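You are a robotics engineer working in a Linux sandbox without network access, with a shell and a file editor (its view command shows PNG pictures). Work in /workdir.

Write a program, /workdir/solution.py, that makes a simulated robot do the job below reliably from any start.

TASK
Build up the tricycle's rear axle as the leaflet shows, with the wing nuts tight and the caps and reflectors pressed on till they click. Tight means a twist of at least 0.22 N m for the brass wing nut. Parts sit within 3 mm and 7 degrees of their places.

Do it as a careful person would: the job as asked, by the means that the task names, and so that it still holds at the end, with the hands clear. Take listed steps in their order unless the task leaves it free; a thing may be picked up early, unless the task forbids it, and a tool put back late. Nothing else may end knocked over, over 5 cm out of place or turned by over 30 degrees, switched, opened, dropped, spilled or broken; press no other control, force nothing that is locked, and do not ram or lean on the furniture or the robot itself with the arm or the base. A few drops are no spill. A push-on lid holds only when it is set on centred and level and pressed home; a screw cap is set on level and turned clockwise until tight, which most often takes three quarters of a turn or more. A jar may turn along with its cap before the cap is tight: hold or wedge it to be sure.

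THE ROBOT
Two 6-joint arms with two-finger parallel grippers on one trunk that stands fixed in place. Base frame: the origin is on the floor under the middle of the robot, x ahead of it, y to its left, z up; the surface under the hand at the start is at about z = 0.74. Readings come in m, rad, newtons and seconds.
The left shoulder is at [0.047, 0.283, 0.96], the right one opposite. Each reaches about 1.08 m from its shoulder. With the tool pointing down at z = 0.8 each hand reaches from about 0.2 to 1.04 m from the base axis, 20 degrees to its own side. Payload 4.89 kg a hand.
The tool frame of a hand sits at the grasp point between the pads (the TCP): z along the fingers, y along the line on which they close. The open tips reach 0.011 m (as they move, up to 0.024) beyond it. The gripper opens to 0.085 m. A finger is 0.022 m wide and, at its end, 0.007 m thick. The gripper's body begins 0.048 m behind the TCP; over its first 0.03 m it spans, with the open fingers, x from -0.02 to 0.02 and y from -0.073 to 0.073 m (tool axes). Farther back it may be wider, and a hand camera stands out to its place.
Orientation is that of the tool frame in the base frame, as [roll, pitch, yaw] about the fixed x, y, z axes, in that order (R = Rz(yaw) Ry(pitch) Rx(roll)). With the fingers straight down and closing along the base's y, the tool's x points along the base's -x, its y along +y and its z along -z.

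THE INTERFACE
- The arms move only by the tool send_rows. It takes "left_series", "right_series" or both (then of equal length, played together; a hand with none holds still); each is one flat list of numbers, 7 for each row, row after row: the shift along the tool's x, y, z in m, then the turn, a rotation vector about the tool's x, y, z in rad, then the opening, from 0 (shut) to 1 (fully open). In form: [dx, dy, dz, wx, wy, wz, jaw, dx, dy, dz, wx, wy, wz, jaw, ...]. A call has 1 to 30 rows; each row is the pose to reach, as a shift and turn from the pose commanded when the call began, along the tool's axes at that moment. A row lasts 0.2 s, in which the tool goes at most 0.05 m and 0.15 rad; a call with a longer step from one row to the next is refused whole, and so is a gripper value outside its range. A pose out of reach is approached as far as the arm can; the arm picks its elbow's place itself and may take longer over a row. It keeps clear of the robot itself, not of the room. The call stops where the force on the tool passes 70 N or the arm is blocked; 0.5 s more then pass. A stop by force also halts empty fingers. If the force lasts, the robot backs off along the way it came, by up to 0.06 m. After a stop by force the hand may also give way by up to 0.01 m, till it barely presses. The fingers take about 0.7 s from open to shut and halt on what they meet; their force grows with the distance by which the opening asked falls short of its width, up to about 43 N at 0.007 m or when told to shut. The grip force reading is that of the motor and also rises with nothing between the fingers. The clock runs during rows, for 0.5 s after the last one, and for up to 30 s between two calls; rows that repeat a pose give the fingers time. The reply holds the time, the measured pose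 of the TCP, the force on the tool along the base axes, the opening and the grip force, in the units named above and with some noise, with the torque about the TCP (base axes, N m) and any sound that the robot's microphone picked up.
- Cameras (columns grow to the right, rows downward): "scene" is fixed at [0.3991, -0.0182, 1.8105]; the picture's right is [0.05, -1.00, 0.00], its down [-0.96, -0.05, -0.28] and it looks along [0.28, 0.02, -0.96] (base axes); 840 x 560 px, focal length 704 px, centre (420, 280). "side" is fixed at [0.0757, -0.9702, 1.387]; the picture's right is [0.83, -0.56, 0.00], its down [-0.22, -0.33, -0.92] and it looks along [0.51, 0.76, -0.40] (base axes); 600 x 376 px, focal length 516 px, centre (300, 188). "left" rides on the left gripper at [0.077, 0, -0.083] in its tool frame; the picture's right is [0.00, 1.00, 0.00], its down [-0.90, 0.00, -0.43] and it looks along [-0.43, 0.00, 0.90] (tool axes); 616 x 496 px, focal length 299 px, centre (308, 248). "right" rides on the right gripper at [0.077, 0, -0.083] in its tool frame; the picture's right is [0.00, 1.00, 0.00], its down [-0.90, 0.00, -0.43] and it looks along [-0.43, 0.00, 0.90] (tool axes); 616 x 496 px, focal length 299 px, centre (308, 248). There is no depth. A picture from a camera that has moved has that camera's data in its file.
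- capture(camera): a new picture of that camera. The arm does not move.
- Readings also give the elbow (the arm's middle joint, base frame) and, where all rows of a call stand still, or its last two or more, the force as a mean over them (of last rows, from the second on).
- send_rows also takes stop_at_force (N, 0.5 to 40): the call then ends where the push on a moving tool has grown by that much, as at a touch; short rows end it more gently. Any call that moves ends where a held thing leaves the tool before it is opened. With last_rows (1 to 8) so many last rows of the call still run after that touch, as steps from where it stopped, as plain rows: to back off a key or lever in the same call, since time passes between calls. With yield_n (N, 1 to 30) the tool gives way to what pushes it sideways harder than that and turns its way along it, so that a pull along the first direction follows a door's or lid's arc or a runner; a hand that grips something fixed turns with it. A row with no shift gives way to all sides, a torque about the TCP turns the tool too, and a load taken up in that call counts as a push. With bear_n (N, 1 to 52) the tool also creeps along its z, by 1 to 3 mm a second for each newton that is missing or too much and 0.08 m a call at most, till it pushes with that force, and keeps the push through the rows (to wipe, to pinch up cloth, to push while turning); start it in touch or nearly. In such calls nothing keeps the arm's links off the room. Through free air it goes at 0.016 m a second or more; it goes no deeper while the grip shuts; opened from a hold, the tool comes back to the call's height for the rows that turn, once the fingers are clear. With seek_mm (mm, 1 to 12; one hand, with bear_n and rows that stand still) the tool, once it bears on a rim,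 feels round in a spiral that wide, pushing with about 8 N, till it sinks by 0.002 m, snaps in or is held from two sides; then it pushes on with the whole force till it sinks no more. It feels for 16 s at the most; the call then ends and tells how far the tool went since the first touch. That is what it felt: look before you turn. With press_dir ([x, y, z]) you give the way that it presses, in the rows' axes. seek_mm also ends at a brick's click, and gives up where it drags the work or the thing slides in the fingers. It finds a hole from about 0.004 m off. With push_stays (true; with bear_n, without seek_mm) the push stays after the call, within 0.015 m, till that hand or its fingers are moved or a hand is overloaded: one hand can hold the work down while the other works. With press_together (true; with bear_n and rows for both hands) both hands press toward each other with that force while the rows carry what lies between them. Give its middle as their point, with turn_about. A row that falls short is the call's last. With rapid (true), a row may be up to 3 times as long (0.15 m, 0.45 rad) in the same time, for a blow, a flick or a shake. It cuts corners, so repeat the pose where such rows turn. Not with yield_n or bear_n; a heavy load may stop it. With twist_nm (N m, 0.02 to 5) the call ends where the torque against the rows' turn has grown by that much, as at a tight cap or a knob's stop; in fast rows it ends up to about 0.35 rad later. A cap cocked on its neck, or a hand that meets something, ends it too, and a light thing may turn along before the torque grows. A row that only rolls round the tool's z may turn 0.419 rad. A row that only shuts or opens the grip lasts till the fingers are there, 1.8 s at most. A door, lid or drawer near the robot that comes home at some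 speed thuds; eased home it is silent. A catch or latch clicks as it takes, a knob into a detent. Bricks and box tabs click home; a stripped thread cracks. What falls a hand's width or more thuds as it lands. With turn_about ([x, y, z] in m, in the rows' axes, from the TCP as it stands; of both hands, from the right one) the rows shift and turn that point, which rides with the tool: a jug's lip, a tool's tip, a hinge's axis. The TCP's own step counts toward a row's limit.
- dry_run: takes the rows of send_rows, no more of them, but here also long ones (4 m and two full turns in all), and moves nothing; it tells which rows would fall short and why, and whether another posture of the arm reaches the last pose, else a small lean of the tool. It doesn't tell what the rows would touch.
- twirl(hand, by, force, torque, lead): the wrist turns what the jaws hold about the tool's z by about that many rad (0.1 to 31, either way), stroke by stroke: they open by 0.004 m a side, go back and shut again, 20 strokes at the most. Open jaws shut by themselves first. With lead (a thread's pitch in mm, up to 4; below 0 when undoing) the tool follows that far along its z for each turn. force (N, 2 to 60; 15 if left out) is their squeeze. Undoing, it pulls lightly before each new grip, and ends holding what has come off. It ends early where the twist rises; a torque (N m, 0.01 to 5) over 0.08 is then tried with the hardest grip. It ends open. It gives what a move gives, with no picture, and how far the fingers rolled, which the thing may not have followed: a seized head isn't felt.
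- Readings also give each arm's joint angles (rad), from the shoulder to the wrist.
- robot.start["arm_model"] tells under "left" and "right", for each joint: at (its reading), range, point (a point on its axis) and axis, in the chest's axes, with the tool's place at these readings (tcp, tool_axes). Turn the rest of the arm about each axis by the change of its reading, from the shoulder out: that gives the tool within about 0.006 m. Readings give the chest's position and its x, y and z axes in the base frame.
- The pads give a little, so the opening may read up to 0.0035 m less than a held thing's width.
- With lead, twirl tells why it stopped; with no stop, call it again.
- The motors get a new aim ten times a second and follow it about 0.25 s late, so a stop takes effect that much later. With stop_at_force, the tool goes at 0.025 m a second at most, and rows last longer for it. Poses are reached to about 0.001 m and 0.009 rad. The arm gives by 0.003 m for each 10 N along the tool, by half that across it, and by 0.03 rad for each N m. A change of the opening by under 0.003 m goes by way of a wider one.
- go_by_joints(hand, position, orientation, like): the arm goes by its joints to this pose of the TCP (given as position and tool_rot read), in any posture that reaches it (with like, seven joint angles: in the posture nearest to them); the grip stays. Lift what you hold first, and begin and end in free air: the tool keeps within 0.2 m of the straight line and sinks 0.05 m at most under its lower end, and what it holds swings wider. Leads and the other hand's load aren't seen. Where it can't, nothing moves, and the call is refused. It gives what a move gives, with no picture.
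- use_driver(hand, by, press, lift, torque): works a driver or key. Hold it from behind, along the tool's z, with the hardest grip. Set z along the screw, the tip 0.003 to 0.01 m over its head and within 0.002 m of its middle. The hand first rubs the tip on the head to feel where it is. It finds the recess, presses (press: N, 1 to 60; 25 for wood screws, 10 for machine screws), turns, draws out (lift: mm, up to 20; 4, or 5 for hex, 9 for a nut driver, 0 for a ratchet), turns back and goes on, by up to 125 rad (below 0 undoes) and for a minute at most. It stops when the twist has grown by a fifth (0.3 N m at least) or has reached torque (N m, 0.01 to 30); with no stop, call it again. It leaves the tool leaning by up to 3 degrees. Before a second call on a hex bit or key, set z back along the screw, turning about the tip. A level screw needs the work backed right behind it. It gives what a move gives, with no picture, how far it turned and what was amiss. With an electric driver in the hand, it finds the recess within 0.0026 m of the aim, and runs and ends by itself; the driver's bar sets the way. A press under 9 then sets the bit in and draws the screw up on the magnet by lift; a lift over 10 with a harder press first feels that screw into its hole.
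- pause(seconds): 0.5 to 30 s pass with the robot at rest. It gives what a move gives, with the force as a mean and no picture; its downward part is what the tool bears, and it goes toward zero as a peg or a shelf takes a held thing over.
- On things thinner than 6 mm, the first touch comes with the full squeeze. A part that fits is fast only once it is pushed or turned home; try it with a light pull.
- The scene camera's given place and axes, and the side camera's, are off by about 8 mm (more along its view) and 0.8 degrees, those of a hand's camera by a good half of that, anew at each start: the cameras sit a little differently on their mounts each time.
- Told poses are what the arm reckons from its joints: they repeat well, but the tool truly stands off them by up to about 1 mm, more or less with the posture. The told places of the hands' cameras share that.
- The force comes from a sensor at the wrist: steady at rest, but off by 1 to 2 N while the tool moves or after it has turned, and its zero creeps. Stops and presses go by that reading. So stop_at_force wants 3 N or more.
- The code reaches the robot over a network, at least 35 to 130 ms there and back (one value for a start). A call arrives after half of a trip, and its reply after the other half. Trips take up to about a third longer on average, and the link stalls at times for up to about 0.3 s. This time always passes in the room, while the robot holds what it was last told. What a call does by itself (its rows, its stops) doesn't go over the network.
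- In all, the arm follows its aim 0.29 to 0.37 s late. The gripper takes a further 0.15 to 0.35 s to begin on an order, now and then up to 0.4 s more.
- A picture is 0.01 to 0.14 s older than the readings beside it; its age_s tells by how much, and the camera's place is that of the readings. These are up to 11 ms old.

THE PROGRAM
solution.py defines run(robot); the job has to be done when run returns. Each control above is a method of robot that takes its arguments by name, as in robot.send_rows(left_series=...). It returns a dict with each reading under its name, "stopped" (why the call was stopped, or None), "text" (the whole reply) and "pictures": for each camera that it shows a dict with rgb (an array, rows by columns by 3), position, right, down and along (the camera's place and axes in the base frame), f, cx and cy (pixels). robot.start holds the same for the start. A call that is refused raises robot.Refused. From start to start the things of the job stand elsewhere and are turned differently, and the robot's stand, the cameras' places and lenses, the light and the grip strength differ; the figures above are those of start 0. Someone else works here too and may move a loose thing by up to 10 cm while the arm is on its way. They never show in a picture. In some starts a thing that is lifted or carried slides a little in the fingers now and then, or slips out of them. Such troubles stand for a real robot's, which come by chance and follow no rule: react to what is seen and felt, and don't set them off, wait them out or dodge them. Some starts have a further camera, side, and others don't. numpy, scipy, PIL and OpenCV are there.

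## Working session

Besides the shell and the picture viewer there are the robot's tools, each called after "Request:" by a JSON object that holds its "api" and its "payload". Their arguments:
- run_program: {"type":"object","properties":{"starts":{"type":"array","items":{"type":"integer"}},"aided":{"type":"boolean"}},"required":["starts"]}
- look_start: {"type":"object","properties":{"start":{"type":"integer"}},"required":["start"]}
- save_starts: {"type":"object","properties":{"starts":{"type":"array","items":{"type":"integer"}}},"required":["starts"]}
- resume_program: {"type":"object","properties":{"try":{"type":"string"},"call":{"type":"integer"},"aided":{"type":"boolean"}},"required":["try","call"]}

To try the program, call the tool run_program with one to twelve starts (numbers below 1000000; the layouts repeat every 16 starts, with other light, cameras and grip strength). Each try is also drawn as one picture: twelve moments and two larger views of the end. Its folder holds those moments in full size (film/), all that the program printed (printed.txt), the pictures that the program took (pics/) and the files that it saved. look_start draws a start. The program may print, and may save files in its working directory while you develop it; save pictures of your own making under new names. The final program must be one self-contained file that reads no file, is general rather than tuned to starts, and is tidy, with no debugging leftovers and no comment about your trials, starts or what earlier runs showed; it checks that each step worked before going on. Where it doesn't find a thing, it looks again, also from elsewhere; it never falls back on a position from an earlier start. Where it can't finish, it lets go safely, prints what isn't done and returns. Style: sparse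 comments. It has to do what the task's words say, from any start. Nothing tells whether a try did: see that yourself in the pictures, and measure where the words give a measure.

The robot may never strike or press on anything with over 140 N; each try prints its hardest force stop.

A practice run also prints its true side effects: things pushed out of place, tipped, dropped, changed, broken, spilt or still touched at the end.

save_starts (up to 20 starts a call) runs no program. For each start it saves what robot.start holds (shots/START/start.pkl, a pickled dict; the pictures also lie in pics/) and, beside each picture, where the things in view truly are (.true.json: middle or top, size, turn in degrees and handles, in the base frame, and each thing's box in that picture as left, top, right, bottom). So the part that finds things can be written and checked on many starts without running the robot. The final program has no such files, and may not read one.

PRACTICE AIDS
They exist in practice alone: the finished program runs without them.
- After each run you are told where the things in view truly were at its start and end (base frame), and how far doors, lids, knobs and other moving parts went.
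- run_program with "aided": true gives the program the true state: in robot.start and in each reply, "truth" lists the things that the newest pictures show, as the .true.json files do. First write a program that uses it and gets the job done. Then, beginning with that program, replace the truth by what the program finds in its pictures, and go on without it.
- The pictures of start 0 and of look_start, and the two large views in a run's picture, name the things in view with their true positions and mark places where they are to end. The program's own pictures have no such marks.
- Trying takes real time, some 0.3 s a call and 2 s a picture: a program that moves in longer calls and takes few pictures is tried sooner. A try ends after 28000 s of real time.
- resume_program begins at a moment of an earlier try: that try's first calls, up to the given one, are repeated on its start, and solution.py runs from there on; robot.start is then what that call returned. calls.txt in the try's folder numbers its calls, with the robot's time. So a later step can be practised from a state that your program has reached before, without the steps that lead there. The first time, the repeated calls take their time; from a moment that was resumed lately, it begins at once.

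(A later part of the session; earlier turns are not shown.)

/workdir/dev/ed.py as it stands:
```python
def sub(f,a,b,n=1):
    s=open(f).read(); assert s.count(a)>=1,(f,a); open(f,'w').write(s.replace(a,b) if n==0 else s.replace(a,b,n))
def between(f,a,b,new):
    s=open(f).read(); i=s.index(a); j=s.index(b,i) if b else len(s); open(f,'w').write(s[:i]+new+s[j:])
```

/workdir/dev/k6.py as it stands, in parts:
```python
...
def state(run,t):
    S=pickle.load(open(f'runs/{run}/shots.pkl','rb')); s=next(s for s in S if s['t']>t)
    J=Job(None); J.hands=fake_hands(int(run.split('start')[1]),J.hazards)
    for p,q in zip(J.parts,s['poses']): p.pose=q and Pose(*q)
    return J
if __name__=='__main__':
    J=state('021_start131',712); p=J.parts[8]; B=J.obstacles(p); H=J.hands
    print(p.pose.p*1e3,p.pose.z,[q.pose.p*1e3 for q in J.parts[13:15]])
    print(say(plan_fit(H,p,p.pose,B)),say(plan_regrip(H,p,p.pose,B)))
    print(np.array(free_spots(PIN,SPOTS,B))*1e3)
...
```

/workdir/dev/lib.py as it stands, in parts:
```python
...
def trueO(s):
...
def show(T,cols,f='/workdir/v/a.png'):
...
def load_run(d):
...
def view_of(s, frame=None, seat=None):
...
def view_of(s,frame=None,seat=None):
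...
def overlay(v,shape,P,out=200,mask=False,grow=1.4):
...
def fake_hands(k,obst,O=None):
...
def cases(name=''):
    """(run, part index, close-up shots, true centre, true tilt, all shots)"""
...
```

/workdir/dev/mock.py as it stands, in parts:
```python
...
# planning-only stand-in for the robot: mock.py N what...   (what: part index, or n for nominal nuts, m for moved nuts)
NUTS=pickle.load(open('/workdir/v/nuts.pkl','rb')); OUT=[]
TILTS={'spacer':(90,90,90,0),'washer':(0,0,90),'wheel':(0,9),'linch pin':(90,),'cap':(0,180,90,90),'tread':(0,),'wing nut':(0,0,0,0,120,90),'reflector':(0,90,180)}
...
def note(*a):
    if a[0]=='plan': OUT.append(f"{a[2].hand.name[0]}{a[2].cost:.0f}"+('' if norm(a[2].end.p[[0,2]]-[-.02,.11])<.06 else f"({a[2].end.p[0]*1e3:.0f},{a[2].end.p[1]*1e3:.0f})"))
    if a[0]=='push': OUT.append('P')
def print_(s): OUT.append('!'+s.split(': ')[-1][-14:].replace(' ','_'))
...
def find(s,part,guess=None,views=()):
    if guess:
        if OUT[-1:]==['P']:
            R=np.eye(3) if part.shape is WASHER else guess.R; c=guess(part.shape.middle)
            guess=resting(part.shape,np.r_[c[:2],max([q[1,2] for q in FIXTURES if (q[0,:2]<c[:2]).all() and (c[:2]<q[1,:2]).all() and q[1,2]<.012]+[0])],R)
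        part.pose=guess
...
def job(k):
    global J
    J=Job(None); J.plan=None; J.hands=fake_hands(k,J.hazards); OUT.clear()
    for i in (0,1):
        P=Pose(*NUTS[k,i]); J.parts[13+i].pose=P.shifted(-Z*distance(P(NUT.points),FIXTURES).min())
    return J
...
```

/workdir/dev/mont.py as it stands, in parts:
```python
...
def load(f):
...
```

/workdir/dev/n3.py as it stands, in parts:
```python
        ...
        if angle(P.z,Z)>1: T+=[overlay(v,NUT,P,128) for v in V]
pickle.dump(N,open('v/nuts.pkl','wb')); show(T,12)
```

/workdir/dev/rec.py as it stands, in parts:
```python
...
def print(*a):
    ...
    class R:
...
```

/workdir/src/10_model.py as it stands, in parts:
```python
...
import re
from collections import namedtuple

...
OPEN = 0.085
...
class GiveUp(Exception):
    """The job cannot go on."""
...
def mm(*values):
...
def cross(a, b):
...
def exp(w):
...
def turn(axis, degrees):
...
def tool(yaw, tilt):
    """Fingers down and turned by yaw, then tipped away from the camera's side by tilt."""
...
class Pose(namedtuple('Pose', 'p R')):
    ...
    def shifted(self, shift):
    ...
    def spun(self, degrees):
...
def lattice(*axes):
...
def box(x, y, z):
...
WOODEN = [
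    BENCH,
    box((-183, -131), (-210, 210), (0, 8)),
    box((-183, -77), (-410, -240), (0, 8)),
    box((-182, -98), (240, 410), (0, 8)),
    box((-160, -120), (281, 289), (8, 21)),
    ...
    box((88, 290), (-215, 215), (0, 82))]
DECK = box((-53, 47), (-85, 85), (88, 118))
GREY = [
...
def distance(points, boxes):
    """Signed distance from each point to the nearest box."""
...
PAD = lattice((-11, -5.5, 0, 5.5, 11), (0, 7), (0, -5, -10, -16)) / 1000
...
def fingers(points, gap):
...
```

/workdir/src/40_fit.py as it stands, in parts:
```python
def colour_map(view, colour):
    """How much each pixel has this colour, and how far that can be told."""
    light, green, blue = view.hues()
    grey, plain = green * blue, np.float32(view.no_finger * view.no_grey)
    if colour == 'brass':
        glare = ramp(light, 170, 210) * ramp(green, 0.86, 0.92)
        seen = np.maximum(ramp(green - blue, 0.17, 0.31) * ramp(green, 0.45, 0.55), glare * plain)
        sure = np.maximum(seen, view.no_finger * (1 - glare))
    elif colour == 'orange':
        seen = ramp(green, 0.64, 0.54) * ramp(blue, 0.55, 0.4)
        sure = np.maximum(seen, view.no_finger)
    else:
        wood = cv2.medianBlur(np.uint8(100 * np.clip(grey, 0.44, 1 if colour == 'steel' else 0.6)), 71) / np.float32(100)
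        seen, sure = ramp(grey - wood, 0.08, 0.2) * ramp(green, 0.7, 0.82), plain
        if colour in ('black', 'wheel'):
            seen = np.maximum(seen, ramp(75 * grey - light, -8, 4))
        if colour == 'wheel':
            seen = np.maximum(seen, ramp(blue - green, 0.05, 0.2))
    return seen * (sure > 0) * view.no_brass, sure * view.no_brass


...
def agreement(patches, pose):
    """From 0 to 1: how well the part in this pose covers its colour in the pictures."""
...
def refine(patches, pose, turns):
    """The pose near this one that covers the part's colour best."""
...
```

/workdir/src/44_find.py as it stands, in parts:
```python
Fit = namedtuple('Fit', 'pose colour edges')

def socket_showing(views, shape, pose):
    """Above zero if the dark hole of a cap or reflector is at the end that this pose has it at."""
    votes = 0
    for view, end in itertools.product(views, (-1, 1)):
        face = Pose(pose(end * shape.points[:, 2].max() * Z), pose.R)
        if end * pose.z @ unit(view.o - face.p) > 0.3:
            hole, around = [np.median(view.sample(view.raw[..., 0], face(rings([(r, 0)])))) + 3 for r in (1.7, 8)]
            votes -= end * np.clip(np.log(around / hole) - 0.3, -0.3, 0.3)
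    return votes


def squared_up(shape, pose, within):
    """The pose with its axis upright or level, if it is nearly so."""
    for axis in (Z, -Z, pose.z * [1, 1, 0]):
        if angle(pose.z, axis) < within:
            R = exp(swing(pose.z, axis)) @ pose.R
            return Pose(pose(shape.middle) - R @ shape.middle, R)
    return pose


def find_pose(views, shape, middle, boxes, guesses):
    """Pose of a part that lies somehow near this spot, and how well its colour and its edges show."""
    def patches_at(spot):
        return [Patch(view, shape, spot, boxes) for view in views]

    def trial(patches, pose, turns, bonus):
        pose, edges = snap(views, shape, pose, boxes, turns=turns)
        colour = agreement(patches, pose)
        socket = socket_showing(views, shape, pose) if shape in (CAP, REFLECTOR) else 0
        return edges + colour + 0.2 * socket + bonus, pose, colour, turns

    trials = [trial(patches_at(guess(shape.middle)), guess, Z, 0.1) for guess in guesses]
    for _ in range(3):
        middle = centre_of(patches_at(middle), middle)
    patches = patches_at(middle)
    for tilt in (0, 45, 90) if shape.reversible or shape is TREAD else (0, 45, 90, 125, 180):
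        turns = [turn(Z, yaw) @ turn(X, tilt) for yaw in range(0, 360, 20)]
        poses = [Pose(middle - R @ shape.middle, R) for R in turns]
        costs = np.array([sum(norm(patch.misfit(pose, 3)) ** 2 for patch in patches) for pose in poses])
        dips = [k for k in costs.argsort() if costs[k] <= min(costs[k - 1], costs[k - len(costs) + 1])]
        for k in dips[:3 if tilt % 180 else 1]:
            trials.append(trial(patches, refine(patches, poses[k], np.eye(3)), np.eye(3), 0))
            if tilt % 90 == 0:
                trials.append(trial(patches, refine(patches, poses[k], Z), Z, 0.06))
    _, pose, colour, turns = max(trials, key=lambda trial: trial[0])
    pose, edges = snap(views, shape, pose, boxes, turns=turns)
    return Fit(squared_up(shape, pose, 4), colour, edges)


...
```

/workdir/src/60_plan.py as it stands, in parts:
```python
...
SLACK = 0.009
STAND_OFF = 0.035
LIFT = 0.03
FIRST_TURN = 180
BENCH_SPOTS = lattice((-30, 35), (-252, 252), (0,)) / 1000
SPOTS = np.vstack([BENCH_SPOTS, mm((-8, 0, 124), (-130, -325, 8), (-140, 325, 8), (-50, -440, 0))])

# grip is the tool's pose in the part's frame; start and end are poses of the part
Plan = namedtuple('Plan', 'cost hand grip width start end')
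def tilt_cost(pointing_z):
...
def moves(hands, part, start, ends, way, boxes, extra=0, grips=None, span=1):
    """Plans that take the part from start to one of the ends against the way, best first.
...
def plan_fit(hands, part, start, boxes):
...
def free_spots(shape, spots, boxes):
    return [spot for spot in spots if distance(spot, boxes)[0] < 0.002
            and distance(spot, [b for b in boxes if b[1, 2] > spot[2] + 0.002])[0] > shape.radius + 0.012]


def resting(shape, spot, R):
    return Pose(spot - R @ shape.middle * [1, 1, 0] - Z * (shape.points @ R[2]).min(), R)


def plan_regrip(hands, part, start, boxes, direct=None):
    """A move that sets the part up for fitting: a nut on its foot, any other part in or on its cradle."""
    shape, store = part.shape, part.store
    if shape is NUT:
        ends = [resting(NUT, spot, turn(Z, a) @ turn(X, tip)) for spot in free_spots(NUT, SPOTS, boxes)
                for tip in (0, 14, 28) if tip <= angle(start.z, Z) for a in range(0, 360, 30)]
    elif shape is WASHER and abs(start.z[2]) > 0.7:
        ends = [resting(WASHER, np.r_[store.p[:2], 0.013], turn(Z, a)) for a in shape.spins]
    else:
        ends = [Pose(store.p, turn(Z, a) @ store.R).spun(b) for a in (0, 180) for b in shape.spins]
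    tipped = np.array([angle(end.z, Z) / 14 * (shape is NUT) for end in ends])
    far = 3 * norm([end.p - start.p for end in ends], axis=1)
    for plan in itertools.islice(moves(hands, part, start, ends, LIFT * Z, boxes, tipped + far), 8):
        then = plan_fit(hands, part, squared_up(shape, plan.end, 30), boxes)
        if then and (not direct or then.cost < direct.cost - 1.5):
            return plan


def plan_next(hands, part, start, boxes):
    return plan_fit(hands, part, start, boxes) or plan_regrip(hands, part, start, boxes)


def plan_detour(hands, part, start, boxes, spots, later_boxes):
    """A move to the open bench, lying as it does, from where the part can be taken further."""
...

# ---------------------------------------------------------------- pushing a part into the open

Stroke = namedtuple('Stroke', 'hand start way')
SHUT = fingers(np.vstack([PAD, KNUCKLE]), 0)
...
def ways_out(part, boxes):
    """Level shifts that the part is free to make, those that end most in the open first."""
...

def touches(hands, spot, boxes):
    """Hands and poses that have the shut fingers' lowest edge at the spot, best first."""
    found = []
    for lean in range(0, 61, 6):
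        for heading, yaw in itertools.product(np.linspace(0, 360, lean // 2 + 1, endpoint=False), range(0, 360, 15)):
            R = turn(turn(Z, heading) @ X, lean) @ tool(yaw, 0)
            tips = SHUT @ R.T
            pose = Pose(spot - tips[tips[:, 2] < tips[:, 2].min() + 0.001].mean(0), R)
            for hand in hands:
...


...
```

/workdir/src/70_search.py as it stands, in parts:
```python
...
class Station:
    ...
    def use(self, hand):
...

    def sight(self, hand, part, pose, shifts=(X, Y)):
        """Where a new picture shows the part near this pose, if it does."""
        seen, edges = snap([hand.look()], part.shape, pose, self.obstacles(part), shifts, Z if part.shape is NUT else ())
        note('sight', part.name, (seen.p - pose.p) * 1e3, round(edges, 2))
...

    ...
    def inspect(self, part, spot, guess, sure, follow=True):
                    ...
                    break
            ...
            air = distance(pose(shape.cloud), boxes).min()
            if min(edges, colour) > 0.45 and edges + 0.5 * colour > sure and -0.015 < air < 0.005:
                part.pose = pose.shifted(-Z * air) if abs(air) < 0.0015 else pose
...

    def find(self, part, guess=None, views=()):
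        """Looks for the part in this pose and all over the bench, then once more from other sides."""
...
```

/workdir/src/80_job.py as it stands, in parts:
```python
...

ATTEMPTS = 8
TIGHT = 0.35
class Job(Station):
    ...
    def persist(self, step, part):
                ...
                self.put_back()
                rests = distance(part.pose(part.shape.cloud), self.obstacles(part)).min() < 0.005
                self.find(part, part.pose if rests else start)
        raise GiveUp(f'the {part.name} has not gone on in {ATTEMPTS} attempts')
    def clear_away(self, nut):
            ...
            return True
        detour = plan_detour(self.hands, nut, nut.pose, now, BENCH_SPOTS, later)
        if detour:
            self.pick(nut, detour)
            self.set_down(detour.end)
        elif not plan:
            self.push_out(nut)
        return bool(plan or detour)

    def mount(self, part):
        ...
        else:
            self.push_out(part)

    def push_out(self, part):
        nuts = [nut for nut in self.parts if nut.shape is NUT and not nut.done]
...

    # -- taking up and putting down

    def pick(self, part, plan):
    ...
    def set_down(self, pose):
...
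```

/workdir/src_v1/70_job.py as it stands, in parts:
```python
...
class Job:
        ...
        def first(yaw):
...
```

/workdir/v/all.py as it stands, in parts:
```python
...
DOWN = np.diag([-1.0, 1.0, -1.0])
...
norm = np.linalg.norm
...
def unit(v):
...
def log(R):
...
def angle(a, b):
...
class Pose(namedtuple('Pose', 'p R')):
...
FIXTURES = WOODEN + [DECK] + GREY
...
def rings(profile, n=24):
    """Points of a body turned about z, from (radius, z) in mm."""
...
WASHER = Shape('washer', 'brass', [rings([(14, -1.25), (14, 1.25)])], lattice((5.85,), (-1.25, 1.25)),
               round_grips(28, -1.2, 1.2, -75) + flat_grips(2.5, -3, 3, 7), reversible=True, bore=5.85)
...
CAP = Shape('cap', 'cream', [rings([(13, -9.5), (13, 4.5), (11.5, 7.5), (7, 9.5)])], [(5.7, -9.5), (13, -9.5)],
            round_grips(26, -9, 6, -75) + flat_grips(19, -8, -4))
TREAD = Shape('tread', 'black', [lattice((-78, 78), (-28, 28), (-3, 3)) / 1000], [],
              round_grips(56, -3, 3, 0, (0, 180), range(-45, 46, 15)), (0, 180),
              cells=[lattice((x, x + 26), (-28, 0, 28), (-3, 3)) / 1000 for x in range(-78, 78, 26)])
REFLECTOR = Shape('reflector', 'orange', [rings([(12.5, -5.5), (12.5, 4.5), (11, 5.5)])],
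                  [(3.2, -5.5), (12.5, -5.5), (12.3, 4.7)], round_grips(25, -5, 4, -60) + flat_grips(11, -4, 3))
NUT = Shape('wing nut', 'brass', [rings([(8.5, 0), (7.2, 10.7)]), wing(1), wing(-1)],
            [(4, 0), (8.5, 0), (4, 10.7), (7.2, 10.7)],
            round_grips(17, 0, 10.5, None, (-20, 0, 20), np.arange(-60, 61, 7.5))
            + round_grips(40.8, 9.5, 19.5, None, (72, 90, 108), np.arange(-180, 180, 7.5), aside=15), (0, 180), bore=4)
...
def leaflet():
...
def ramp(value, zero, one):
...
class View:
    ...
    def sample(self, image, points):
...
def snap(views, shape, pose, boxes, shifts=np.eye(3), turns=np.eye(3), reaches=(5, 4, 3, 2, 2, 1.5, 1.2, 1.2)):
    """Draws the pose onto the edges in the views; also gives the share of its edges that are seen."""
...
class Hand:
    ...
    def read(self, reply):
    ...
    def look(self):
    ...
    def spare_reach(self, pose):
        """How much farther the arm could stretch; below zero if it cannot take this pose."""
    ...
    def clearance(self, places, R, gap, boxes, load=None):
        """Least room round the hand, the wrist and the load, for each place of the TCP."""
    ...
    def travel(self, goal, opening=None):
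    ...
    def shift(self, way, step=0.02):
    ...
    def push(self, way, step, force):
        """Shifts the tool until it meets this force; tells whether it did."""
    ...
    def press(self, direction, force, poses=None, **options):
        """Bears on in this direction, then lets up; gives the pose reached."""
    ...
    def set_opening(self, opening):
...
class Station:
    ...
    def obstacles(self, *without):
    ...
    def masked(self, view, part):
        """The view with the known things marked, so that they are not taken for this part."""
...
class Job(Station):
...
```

View /workdir/v/a.png

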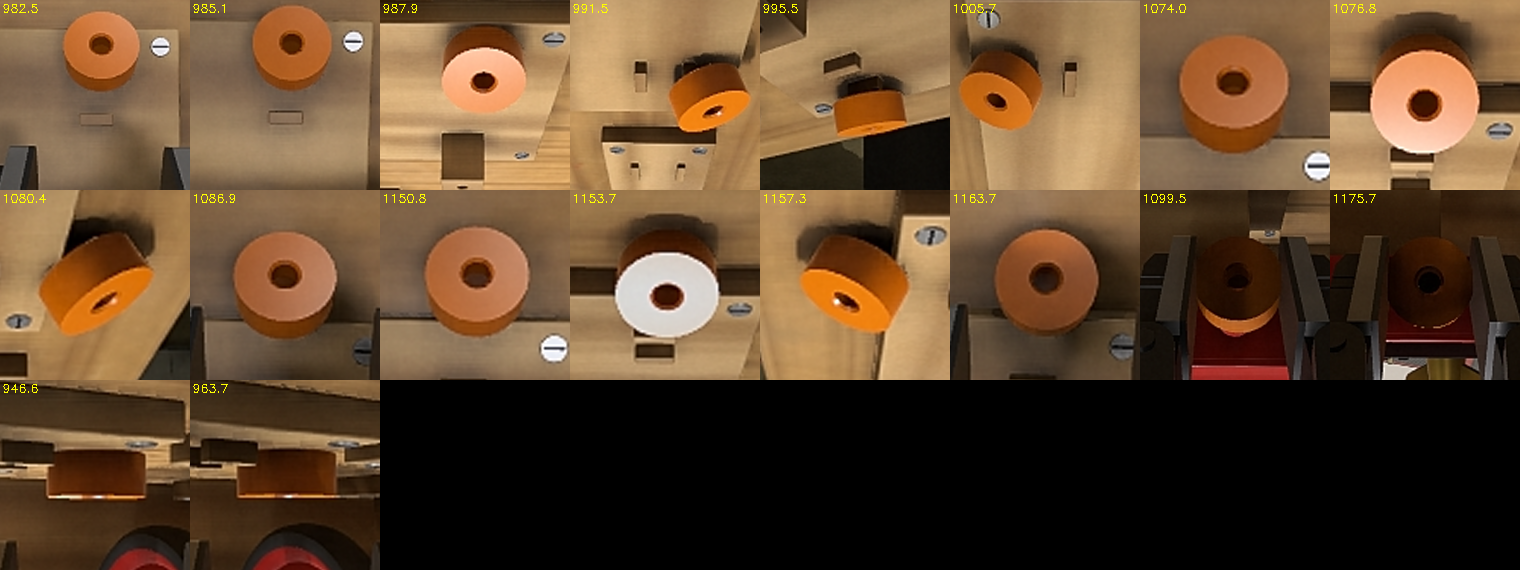

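```bash
cd /workdir && python - <<'E'
exec(open('/workdir/dev/ed.py').read())
f='/workdir/src/44_find.py'
between(f,"def socket_showing(","def squared_up(",'''def socket_showing(views, shape, pose):
    """Above zero if the dark hole of a cap or reflector is at the end that this pose has it at."""
    votes = 0
    for view, end in itertools.product(views, (-1, 1)):
        face = Pose(pose(end * shape.points[:, 2].max() * Z), pose.R)
        hole, around = [np.percentile(view.sample(view.raw, face(rings([(r, 0), (r + 1, 0)]))).sum(1), 25) + 9 for r in (1.5, 6.5)]
        votes -= end * np.clip(np.log(around / hole) - 0.15, -0.2, 0.2) * ramp(end * pose.z @ unit(view.o - face.p), 0.15, 0.6)
    return votes


''')
sub(f,"""        socket = socket_showing(views, shape, pose) if shape in (CAP, REFLECTOR) else 0
        return edges + colour + 0.2 * socket + bonus, pose, colour, turns
""","""        return edges + colour + bonus, pose, colour, turns
""")
sub(f,"""    pose, edges = snap(views, shape, pose, boxes, turns=turns)
    return Fit(""","""    if shape in (CAP, REFLECTOR) and socket_showing(views, shape, pose) < -0.05:
        pose = pose @ Pose(np.zeros(3), DOWN)
    pose, edges = snap(views, shape, pose, boxes, turns=turns)
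    return Fit(""")
E
cat > dev/s2.py <<'E'
exec(open('/workdir/dev/lib.py').read())
# socket votes on close-ups with truth
P=leaflet()
def test(tag,C,i,c,tilt):
    V=[view_of(s) for s in C]; sh=P[i].shape
    f=find_pose(V,sh,c,FIXTURES,[])
    print(tag,sh.name,'true',tilt,'got',round(angle(f.pose.z,Z)),'e',round(f.edges,2),np.array([socket_showing([v],sh,f.pose) for v in V]))
for name in ('cap','reflector'):
    for k,i,C,c,tilt,S in cases(name): test(k,C[:3],i,c,tilt)
for d in sorted(glob.glob('runs/02[12]*')):
    S=load_run(d)
    for l in open(d+'/log.txt'):
        m=re.match(r' *([\d.]+) inspect \w+ (cap|reflector) \[.*?\] \[(.*?)\] (\S+) (\S+) (\S+)',l)
        if m and float(m[6])>.58 and float(m[5])>.45:
            C=[s for s in S if s['t']<=float(m[1])+.06][-3:]; c=np.array(m[3].split(),float)/1e3; O=trueO(int(d.split('start')[1]))
            t=[t['tilt'] for s in C for t in s['truth'] or [] if norm(np.array(t['centre'])-O-c)<.01]
            test(d[-3:]+':'+m[1],C,C[-1]['part'],c,t[:1])
E
python dev/s2.py
```

```text
64 cap true 0 got 29 e 0.58 [0.2  0.18 0.  ]
65 cap true 180 got 180 e 0.83 [0.2  0.12 0.2 ]
66 cap true 90 got 0 e 0.28 [0.2  0.09 0.19]
69 cap true 0 got 0 e 0.7 [0.2  0.11 0.2 ]
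71 cap true 0 got 90 e 0.27 [0.13 0.15 0.  ]
74 cap true 0 got 0 e 0.66 [0.18 0.2  0.02]
75 cap true 0 got 0 e 0.75 [0.2  0.13 0.13]
78 cap true 90 got 90 e 0.71 [ 0.2   0.2  -0.04]
64 reflector true 0 got 0 e 0.82 [0.2  0.02 0.13]
67 reflector true 0 got 0 e 0.87 [0.2  0.03 0.14]
69 reflector true 0 got 20 e 0.57 [0.05 0.1  0.01]
74 reflector true 90 got 90 e 0.72 [0.   0.03 0.2 ]
75 reflector true 90 got 90 e 0.8 [0.14 0.13 0.  ]
128:495.4 reflector true [0] got 0 e 0.84 [0.2  0.12 0.2 ]
128:577.8 reflector true [0] got 34 e 0.69 [0.01 0.2  0.  ]
128:622.6 reflector true [90] got 90 e 0.8 [0.05 0.2  0.05]
129:896.2 cap true [90] got 90 e 0.77 [0.   0.09 0.2 ]
130:1031.7 cap true [90] got 90 e 0.71 [0.  0.2 0. ]
131:828.7 cap true [90] got 90 e 0.72 [0.11 0.03 0.15]
131:842.3 cap true [90] got 90 e 0.75 [0.  0.  0.2]
140:840.0 reflector true [180] got 180 e 0.85 [0.2 0.2 0.2]
140:902.9 reflector true [180] got 180 e 0.83 [0.14 0.2  0.14]
140:992.1 reflector true [180] got 180 e 0.81 [0.2  0.2  0.14]
141:1305.7 cap true [90] got 0 e 0.52 [0.2 0.  0.2]
142:1223.2 cap true [180] got 180 e 0.79 [0.2  0.12 0.09]
142:1232.4 cap true [180] got 180 e 0.77 [0.13 0.2  0.13]
142:1255.1 cap true [180] got 180 e 0.81 [0.2  0.13 0.13]
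143:911.5 cap true [0] got 0 e 0.83 [0.19 0.02 0.2 ]
143:921.3 cap true [0] got 0 e 0.83 [0.12 0.18 0.13]
170:938.8 reflector true [] got 180 e 0.88 [0.2  0.03 0.12]
170:955.2 reflector true [] got 180 e 0.86 [0.13 0.01 0.13]
170:1005.7 reflector true [] got 161 e 0.88 [0.11 0.   0.2 ]
170:1044.1 reflector true [] got 167 e 0.91 [0.2  0.08 0.19]
170:1080.4 reflector true [] got 152 e 0.86 [0.2  0.2  0.08]
170:1157.3 reflector true [] got 90 e 0.39 [0.  0.  0.2]
```

```bash
cd /workdir && python - <<'E'
exec(open('/workdir/dev/ed.py').read())
f='/workdir/src/44_find.py'
sub(f,"""        return edges + colour + bonus, pose, colour, turns
""","""        return edges + colour + 0.3 * socket_showing(views, shape, pose) + bonus, pose, colour, turns
""")
sub(f,"    if shape in (CAP, REFLECTOR) and socket_showing(","    if socket_showing(")
sub(f,"itertools.product(views, (-1, 1)):","itertools.product(views, (-1, 1) if shape in (CAP, REFLECTOR) else ()):")
f='/workdir/dev/s2.py'
sub(f,"""    V=[view_of(s) for s in C]; sh=P[i].shape
    f=find_pose(V,sh,c,FIXTURES,[])
    print(""","""    J=Job(None)
    for p,q in zip(J.parts,C[0]['poses']): p.pose=q and Pose(*q)
    V=[J.masked(view_of(s),J.parts[i]) for s in C]; sh=P[i].shape
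    f=find_pose(V,sh,c,J.obstacles(J.parts[i]),[])
    if f.edges<.72 or abs(np.r_[tilt,angle(f.pose.z,Z)][0]-angle(f.pose.z,Z))>5: T.extend(overlay(v,sh,f.pose,130,m,1.8) for m in (0,1) for v in V)
    else: return
    print(""")
sub(f,"P=leaflet()","P=leaflet(); T=[]")
open(f,'a').write("show(T,12)\n")
E
python dev/s2.py
```

```text
64 cap true 0 got 52 e 0.45 [ 0.2   0.06 -0.09]
66 cap true 90 got 0 e 0.29 [ 0.2  -0.08  0.18]
69 cap true 0 got 0 e 0.7 [0.2  0.11 0.2 ]
71 cap true 0 got 0 e 0.2 [0.2  0.06 0.16]
78 cap true 90 got 98 e 0.8 [ 0.2   0.2  -0.09]
69 reflector true 0 got 20 e 0.57 [0.06 0.11 0.02]
128:577.8 reflector true [0] got 27 e 0.62 [0.08 0.2  0.01]
130:1031.7 cap true [90] got 90 e 0.71 [0.  0.2 0. ]
131:828.7 cap true [90] got 90 e 0.72 [0.11 0.04 0.15]
141:1305.7 cap true [90] got 90 e 0.45 [0.03 0.2  0.  ]
142:1255.1 cap true [180] got 0 e 0.71 [-0.2   0.13  0.13]
170:1157.3 reflector true [] got 74 e 0.48 [-0.04  0.03  0.2 ]
```

View /workdir/v/a.png

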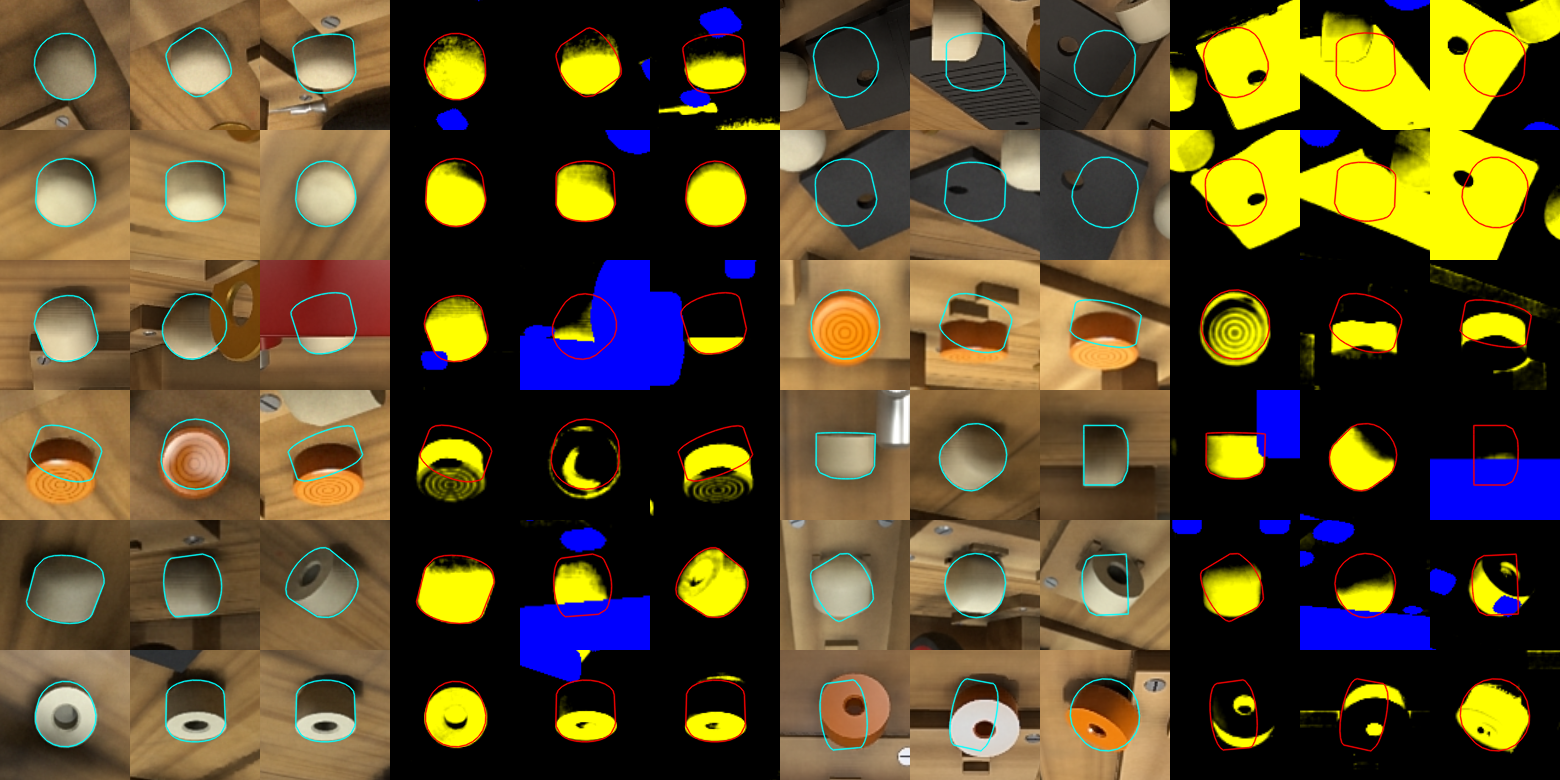

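```bash
cd /workdir && cat > dev/s2.py <<'E'
exec(open('/workdir/dev/lib.py').read())
# pose fits on all saved close-ups with truth: s2.py regex
P=leaflet(); T=[]; R={}; pat=sys.argv[1]
def test(tag,C,i,c,tilt):
    J=Job(None)
    for p,q in zip(J.parts,C[0]['poses']): p.pose=q and Pose(*q)
    V=[J.masked(view_of(s),J.parts[i]) for s in C]; sh=P[i].shape
    f=find_pose(V,sh,c+mm(3,-3,2),J.obstacles(J.parts[i]),[P[i].store] if P[i].store and norm(P[i].store.p-c)<.03 else [])
    a=angle(f.pose.z,Z); fold=(lambda a:min(a,180-a)) if sh.reversible or sh is TREAD else (lambda a:a)
    err=norm((f.pose(sh.middle) if sh is NUT else f.pose.p)-c)*1e3; da=abs(fold(a)-fold(tilt)); bad=err>2.5 or da>7
    R.setdefault(sh.name,[]).append(not bad)
    if bad: print(tag,sh.name,'true',tilt,'got',round(a),'err',round(err,1),'e',round(f.edges,2),'c',round(f.colour,2),flush=True); T.extend(overlay(v,sh,f.pose,130,m,1.8) for m in (0,1) for v in V)
for k,i,C,c,tilt,S in cases():
    if re.search(pat,P[i].shape.name): test(k,C[:3],i,c,tilt)
for d in sorted(glob.glob('runs/02[0-9]*')):
    S=None; last=-99
    for l in open(d+'/log.txt'):
        m=re.match(r' *([\d.]+) inspect ([a-z ]+) \[.*?\] \[(.*?)\] (\S+) (\S+) (\S+)',l)
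        if m and re.search(pat,m[2]) and float(m[6])>.55 and float(m[5])>.45 and float(m[1])>max(100,last+8):
            S=S or load_run(d); last=float(m[1])
            C=[s for s in S if s['t']<=float(m[1])+.06][-3:]; c=np.array(m[3].split(),float)/1e3; O=trueO(int(d.split('start')[1]))
            t=[(np.array(t['centre'])-O,t['tilt']) for s in C for t in s['truth'] or [] if norm(np.array(t['centre'])-O-c)<.014]
            if d.endswith('170') and 'refl' in m[2] and last<1200: t=[(c,max(float(m[4]),180-float(m[4])))]
            if t: test(d[-3:]+':'+m[1],C,C[-1]['part'],*t[0])
print({k:f'{sum(v)}/{len(v)}' for k,v in R.items()})
if T: show(T[:96],12,sys.argv[2] if len(sys.argv)>2 else 'v/a.png')
E
export OMP_NUM_THREADS=1 OPENBLAS_NUM_THREADS=1
(python dev/s2.py "cap|refl|spacer|pin" | tail -1 > v/o0.txt &  python dev/s2.py "washer|wheel|tread|nut" v/b.png | tail -1 > v/o1.txt; wait); cat v/o0.txt v/o1.txt
python - <<'E'
exec(open('/workdir/dev/ed.py').read())
f='/workdir/src/44_find.py'
sub(f,"""        colour = agreement(patches, pose)
        return edges + colour + 0.3 * socket_showing(views, shape, pose) + bonus, pose, colour, turns
""","""        colour, sunk = agreement(patches, pose), ramp(distance(pose(shape.points), FLOORS).min(), -0.0012, -0.006)
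        return edges + colour + 0.3 * socket_showing(views, shape, pose) - 0.3 * sunk + bonus, pose, colour, turns
""")
sub(f,"""                trials.append(trial(patches, refine(patches, poses[k], Z), Z, 0.06))
""","""                square = refine(patches, poses[k], Z)
                for pose in square, resting(shape, floor_under(square(shape.middle)), square.R):
                    trials.append(trial(patches, pose, Z, 0.06))
""")
sub(f,"def find_pose(",'''def floor_under(point):
    return np.r_[point[:2], max([0] + [b[1, 2] for b in FLOORS if ((b[0] < point) & (point < b[1]))[:2].all()])]


def resting(shape, spot, R):
    return Pose(spot - R @ shape.middle * [1, 1, 0] - Z * (shape.points @ R[2]).min(), R)


def find_pose(''')
between('/workdir/src/60_plan.py',"def resting(","def plan_regrip(","")
sub('/workdir/src/10_model.py',"DECK = box(","FLOORS = [b for b in WOODEN if b[1, 2] < 0.0115]\nDECK = box(")
sub('/workdir/src/40_fit.py',"""    if colour == 'brass':
        glare = ramp(light, 170, 210) * ramp(green, 0.86, 0.92)
""","""    glare = ramp(light, 170, 210) * ramp(green, 0.86, 0.92)
    if colour == 'brass':
""")
sub('/workdir/src/40_fit.py',"""        seen = ramp(green, 0.64, 0.54) * ramp(blue, 0.55, 0.4)
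        sure = np.maximum(seen, view.no_finger)
""","""        hue = green * (1 - blue) / np.maximum(1 - grey, 0.1)
        sheen = ramp(hue, 0.45, 0.38) * ramp(hue, 0.1, 0.2) * ramp(grey, 0.8, 0.7) * ramp(light, 90, 130)
        seen = np.maximum(ramp(green - 0.08 * ramp(light, 180, 240), 0.64, 0.54) * ramp(blue, 0.55, 0.4), sheen)
        sure = np.maximum(seen, view.no_finger * (1 - glare))
""")
E
```

```text
{'spacer': '16/16', 'linch pin': '40/43', 'cap': '13/18', 'reflector': '14/17'}
{'washer': '23/24', 'wheel': '28/33', 'tread': '13/14', 'wing nut': '17/17'}
```

```bash
cd /workdir && export OMP_NUM_THREADS=1 OPENBLAS_NUM_THREADS=1
(python dev/s2.py "cap|refl|spacer|pin" > v/o0.txt 2>&1 &  python dev/s2.py "washer|wheel|tread|nut" v/b.png > v/o1.txt 2>&1; wait); cat v/o0.txt v/o1.txt
```

```text
64 linch pin true 90 got 90 err 35.3 e 0.35 c 0.63
66 cap true 90 got 0 err 30.7 e 0.33 c 0.74
71 linch pin true 90 got 90 err 15.5 e 0.37 c 0.52
71 cap true 0 got 0 err 34.6 e 0.21 c 0.77
78 linch pin true 90 got 90 err 20.0 e 0 c 0.0
78 cap true 90 got 98 err 1.4 e 0.79 c 0.8
{'spacer': '16/16', 'linch pin': '40/43', 'cap': '15/18', 'reflector': '17/17'}
71 tread true 180 got 90 err 35.2 e 0.87 c 0.88
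75 washer true 0 got 39 err 24.6 e 0.3 c 0.44
142:494.6 wheel true 163 got 19 err 3.3 e 0.51 c 0.95
142:534.2 wheel true 162 got 19 err 3.6 e 0.51 c 0.96
142:574.1 wheel true 163 got 0 err 12.2 e 0.4 c 0.93
142:668.7 wheel true 163 got 0 err 12.0 e 0.4 c 0.94
142:811.3 wheel true 163 got 0 err 12.6 e 0.4 c 0.94
{'washer': '23/24', 'wheel': '28/33', 'tread': '13/14', 'wing nut': '17/17'}
```

```bash
cd /workdir && python - <<'E'
exec(open('/workdir/dev/ed.py').read())
f='/workdir/src/70_search.py'
sub(f,"-0.015 < air < 0.005:","-0.015 < air < 0.004 + shape.radius / 10:")
sub(f,'''    def sight(self, hand, part, pose, shifts=(X, Y)):
        """Where a new picture shows the part near this pose, if it does."""
        seen, edges = snap([hand.look()], part.shape,''','''    def sight(self, hand, part, pose, shifts=None):
        """Where a new picture shows the part near this pose, if it does."""
        view = hand.look()
        if shifts is None:
            shifts = (X, Y) if angle(view.o - pose.p, Z) < 65 else unit(cross(view.o - pose.p, Z))
        seen, edges = snap([view], part.shape,''')
f='/workdir/src/80_job.py'
sub(f,".min() < 0.005\n",".min() < 0.004 + part.shape.radius / 10\n")
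sub(f,"ATTEMPTS = 8","ATTEMPTS = 14")
sub(f,"""        detour = plan_detour(self.hands, nut, nut.pose, now, BENCH_SPOTS, later)
        if detour:
            self.pick(nut, detour)
            self.set_down(detour.end)
        elif not plan:
            self.push_out(nut)
        return bool(plan or detour)
""","""        detour = plan_detour(self.hands, nut, nut.pose, now, BENCH_SPOTS, later)
        if detour:
            self.pick(nut, detour)
            self.set_down(detour.end)
        return plan or detour or len(nut.pushes) > 3 or not self.drag_out(nut)
""")
sub(f,"""        else:
            self.push_out(part)
""","""        elif not self.drag_out(part):
            raise GiveUp(f'the {part.name} lies where the fingers cannot get at it')
""")
between(f,"    def push_out(","    # -- taking up",'''    def drag_out(self, part):
        """Draws the part toward the open bench; tells whether there was a way to."""
        nuts = [nut for nut in self.parts if nut.shape is NUT and not nut.done]
        stroke = (plan_stroke(self.hands, part, self.obstacles(part))
                  or plan_stroke(self.hands, part, self.obstacles(part, *nuts)))
        if not stroke:
            return False
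        (hand, start, opening, way), before = stroke, part.pose
        note('push', part.name, hand.name, start.p * 1e3, angle(start.z, -Z), way * 1e3, opening)
        self.use(hand).travel(start.shifted(-STAND_OFF * start.z), opening)
        hand.set_opening(opening)
        met = hand.push(STAND_OFF * start.z, 0.002, 4)
        if norm(hand.pose.p - start.p) < 0.004:
            if part.shape is WASHER and not opening:
                hand.press(-Z, 4, [hand.aim.shifted(way * t ** 2) for t in np.linspace(0, 1, 30)])
            else:
                hand.shift(0.001 * met * Z)
                hand.set_opening(0)
                hand.push(way + 0.002 * (hand.gap > 0.001) * Z, 0.004, 5)
        guess = before.shifted((hand.pose.p - start.p) * [1, 1, 0])
        hand.set_opening(opening)
        hand.shift(-STAND_OFF * start.z, 0.01)
        self.find(part, guess)
        if (part.pose.p - before.p) @ way < 0.3 * way @ way:
            part.pushes.append(way)
        return True

''')
f='/workdir/src/60_plan.py'
between(f,"BENCH_SPOTS =","# grip is the tool",'''BENCH_SPOTS = np.vstack([lattice((-30, 35), (-252, 252), (0,)), (-50, -440, 0), (-130, -325, 8)]) / 1000
SPOTS = np.vstack([BENCH_SPOTS, mm((-8, 0, 124), (-150, 0, 8), (-140, 325, 8))])

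''')
sub(f,"> shape.radius + 0.012]","> shape.radius + 0.006]")
sub(f,"""    else:
        ends = [Pose(store.p,""","""    elif shape is REFLECTOR:
        ends = [resting(REFLECTOR, mm(-150, -325, 8), store.spun(a).R) for a in shape.spins]
    else:
        ends = [Pose(store.p,""")
sub(f,"a nut on its foot, any other part in or on its cradle.","a nut on its foot, any other part in, on or by its cradle.")
between(f,"    for plan in itertools.islice(moves(hands, part, start, ends, LIFT","def plan_next(",'''    tries = Counter()
    for plan in moves(hands, part, start, ends, LIFT * Z, boxes, tipped + far) if ends else []:
        spot = tuple(plan.end(shape.middle)[:2].round(3))
        tries[spot] += 1
        then = tries[spot] <= 6 and plan_fit(hands, part, squared_up(shape, plan.end, 30), boxes)
        if then and (not direct or then.cost < direct.cost - 1.5):
            return plan._replace(cost=plan.cost + max(0, then.cost - 5))


''')
sub('/workdir/src/10_model.py',"import namedtuple","import Counter, namedtuple")
sub(f,"pushing a part into the open","drawing a part into the open")
sub(f,"'hand start way'","'hand start opening way'")
between(f,"def touches(",None,'''def touches(hands, spot, boxes, cloud=None):
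    """Hands, poses and openings with the fingers' lowest edge at the spot, shut or astride the cloud; best first."""
    found = []
    for lean in range(0, 61, 6):
        for heading, yaw in itertools.product(np.linspace(0, 360, lean // 2 + 1, endpoint=False), range(0, 360, 15)):
            R, opening, cost = turn(turn(Z, heading) @ X, lean) @ tool(yaw, 0), 0, 0
            tips = SHUT @ R.T
            p = spot - tips[tips[:, 2] < tips[:, 2].min() + 0.001].mean(0)
            if cloud is not None:
                across, level = cloud @ R[:, 1], R[:, 1] * [1, 1, 0]
                opening = np.ptp(across) + SLACK
                raised = max(0, tips[:, 2].min() - (fingers(PAD, opening) @ R[2]).min())
                if opening > OPEN or raised > 0.35 * np.ptp(cloud[:, 2]):
                    continue
                p, cost = p + raised * Z, 200 * raised
                p = p + level * ((across.min() + across.max()) / 2 - p @ R[:, 1]) / (level @ level)
            for hand in hands:
                spare = hand.spare_reach(Pose(p, R))
                if spare > 0.001 and (room := hand.clearance(p + 0.003 * Z, R, opening, boxes)[0]) > 0:
                    found.append((cost + tilt_cost(R[2, 2]) + np.exp(-room / 0.004) + np.exp(-spare / 0.1),
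                                  hand, Pose(p, R), opening))
    found.sort(key=lambda touch: touch[0])
    return [touch[1:] for touch in found[::len(found) // 150 + 1]]


def plan_stroke(hands, part, boxes):
    """The fingers nip the part anyhow, or, shut, draw a washer along under their tips and push any other from behind."""
    cloud, boxes, middle = part.pose(part.shape.cloud), np.array(boxes), part.pose(part.shape.middle)
    top, height = cloud[:, 2].max(), np.ptp(cloud[:, 2])
    crown = cloud[cloud[:, 2] > top - 0.002].mean(0) if part.shape is WASHER else middle
    means = [(np.r_[middle[:2], max(top - height, floor_under(middle)[2]) + 0.001], cloud, (0,)),
             (np.r_[crown[:2], top], None, (0,) if part.shape is WASHER else (0.8, 0.55))]
    for spot, astride, depths in means[::-1] if len(part.pushes) % 2 else means:
        options = touches(hands, spot, boxes, astride)
        for way in ways_out(part, boxes) if options else []:
            ahead = unit(way)
            for depth, (hand, (p, R), opening) in itertools.product(depths, options):
                p = p - depth * height * Z - 0.003 * ahead * (not opening)
                if depth:
                    tips = p + SHUT @ R.T
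                    p = p - ahead * ((tips[tips[:, 2] < top + 0.004] @ ahead).max() - (cloud @ ahead).min() + 0.003)
                path = p + np.vstack([np.outer((1, 0), way) - STAND_OFF * R[:, 2], np.outer((0, 1, 0.25, 0.5, 0.75), way)])
                if all(hand.spare_reach(Pose(q, R)) > 0.001 and hand.clearance(q, R, opening, boxes)[0] > 0 for q in path):
                    return Stroke(hand, Pose(p, R), opening, way)
''')
f='/workdir/dev/mock.py'
sub(f,"OUT.append('P')","OUT.append('D' if a[-1] else 'P')")
sub(f,"if OUT[-1:]==['P']:","if OUT[-1:] in (['P'],['D']):")
sub(f,"    J=Job(None); J.plan=None; J.hands=fake_hands(k,J.hazards)","    J=Job(None); J.plan=None; J.hands=fake_hands(k,J.hazards,trueO(k)+mm(float(os.environ.get('DX',0)),0,0))")
import pickle,numpy as np
N=pickle.load(open('v/nuts.pkl','rb'))
for r,k in (('022_start147',3),('022_start157',13)):
    S=pickle.load(open(f'runs/{r}/shots.pkl','rb')); s=next(s for s in S if s['poses'][13] and s['poses'][14])
    for i in (0,1): N[k,i]=s['poses'][13+i]
pickle.dump(N,open('v/nuts.pkl','wb'))
E
export OMP_NUM_THREADS=1 OPENBLAS_NUM_THREADS=1
grep frame runs/022_start147/log.txt
(DX=1 timeout 570 python dev/mock.py 8 n1 n0 > v/o0.txt 2>&1 & timeout 570 python dev/mock.py 30 r > v/o1.txt 2>&1; wait); cat v/o0.txt v/o1.txt
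```

```text
  19.7 frame left [901.  139.9 740.    3.1] [ 4.1  3.3  7.3 -2.6  1.3 -3.7]
  38.7 frame right [901.9 138.5 740.7  -2. ] [-1.3 -3.   4.5 -4.9 -2.7  9.7]
 n1#0 1:19,-155/0;-32,-229/0 r12(-130,-325) | r3 r4
 r#18 3:154,-251/120;29,-241/90 P | r6 l3 P FAIL:ot_get_at_it
 r#26 8:125,-244/120;26,-231/0 r6(35,-252) P D D D D D D D D D D D D D FAIL:_14_attempts
r r6>r17>|r4r10r3 |r4r5>r3 |l6r3 |r4r1>r4 r4>|r4r3 r6>r13>|r4r9>r3 |r4r3 D|r4r5>r4 |l4r3 r13>|r4r10>r3 Dr8>|r4r3 r4>|r4Dr5>r3 r6>|r4r5>r3 D|r1>r4r9>r3 r8>|r4>r4r5>r3 D|r4r5>r3 r12>|r2>l6r5>r1>l4 |r4r5>r3 |r4r3 r10>|r4r3 |r4r5>r3 r4>|r4r4>r4 r6>|r4r4 r6>|r1>l4r5>r3 |r4r3 DD|l4r4 |r3r3 r12>|l6r10>l3
```

```bash
cd /workdir && cat > dev/k7.py <<'E'
exec(open('/workdir/dev/lib.py').read())
for O in ((.901,.14),(.9,.09),(.9,.04),(.9,-.01),(.9,-.06),(.85,.04),(.85,-.06),(.8,-.06),(.75,.04),(.7,.04),(.7,.14)):
    J=Job(None); H=fake_hands(0,J.obstacles,np.r_[O,.74]); out=[]
    for p in J.parts:
        B=J.obstacles(p)
        if p.shape is NUT:
            out.append('N'+'/'.join(f"{h.spare_reach(Pose(p.home.p+.031*Z,DOWN))*1e3:.0f}" for h in H)); pl=plan_fit(H,p,Pose(mm(-150,0,8),np.eye(3)),B)
        else: pl=plan_fit(H,p,p.pose,B)
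        out.append(f"{pl.hand.name[0]}{pl.cost:.0f}" if pl else '--'); p.pose=p.home
    print(O,' '.join(out),flush=True)
E
python dev/k7.py
```

```text
(0.901, 0.14) r6 l3 l0 r1 r0 l0 l1 r1 r4 l4 l1 r1 l4 N39/-133 l3 N3/-69 l5 r1 l2
(0.9, 0.09) r5 l4 l0 r1 r0 l0 l1 r1 r4 l5 l1 r1 l4 N26/-104 l3 N-16/-44 -- r1 r2
(0.9, 0.04) r4 l4 l0 r0 r0 l0 l1 r1 r4 l5 l1 r1 l7 N10/-77 l4 N-37/-22 -- r1 r1
(0.9, -0.01) r4 l4 l0 r0 r0 l0 l1 r1 r4 l6 l1 r1 l7 N-9/-52 -- N-61/-1 -- r1 r1
(0.9, -0.06) r4 l5 l1 r0 r0 l0 l1 r1 r4 l7 l1 r1 l8 N-30/-29 -- N-87/17 r4 r1 r1
(0.85, 0.04) r4 l3 l0 r0 r0 l0 l1 r1 r3 l5 l1 r1 l4 N56/-35 l3 N6/23 r4 r1 r1
(0.85, -0.06) r3 l4 l0 r0 r0 l0 l1 r1 r3 l6 l1 r1 l7 N14/15 l4 N-46/63 r3 r1 r1
(0.8, -0.06) r3 l3 l0 r0 r0 l0 l1 r1 r3 l5 l1 r1 l4 N57/58 l3 N-6/108 r3 r1 r1
(0.75, 0.04) r3 l3 l0 r0 r0 l0 l1 r1 r3 l4 l1 r1 l4 N146/46 l3 N91/109 r3 r1 r1
(0.7, 0.04) r3 l3 l0 r0 r0 l0 l1 r1 r3 l4 l1 r1 l4 N190/84 l3 N132/151 r3 r1 r1
(0.7, 0.14) r3 l3 l0 r0 r0 l0 l1 r1 r3 l4 l1 r1 l4 N228/19 l3 N182/94 r3 r1 r1
```

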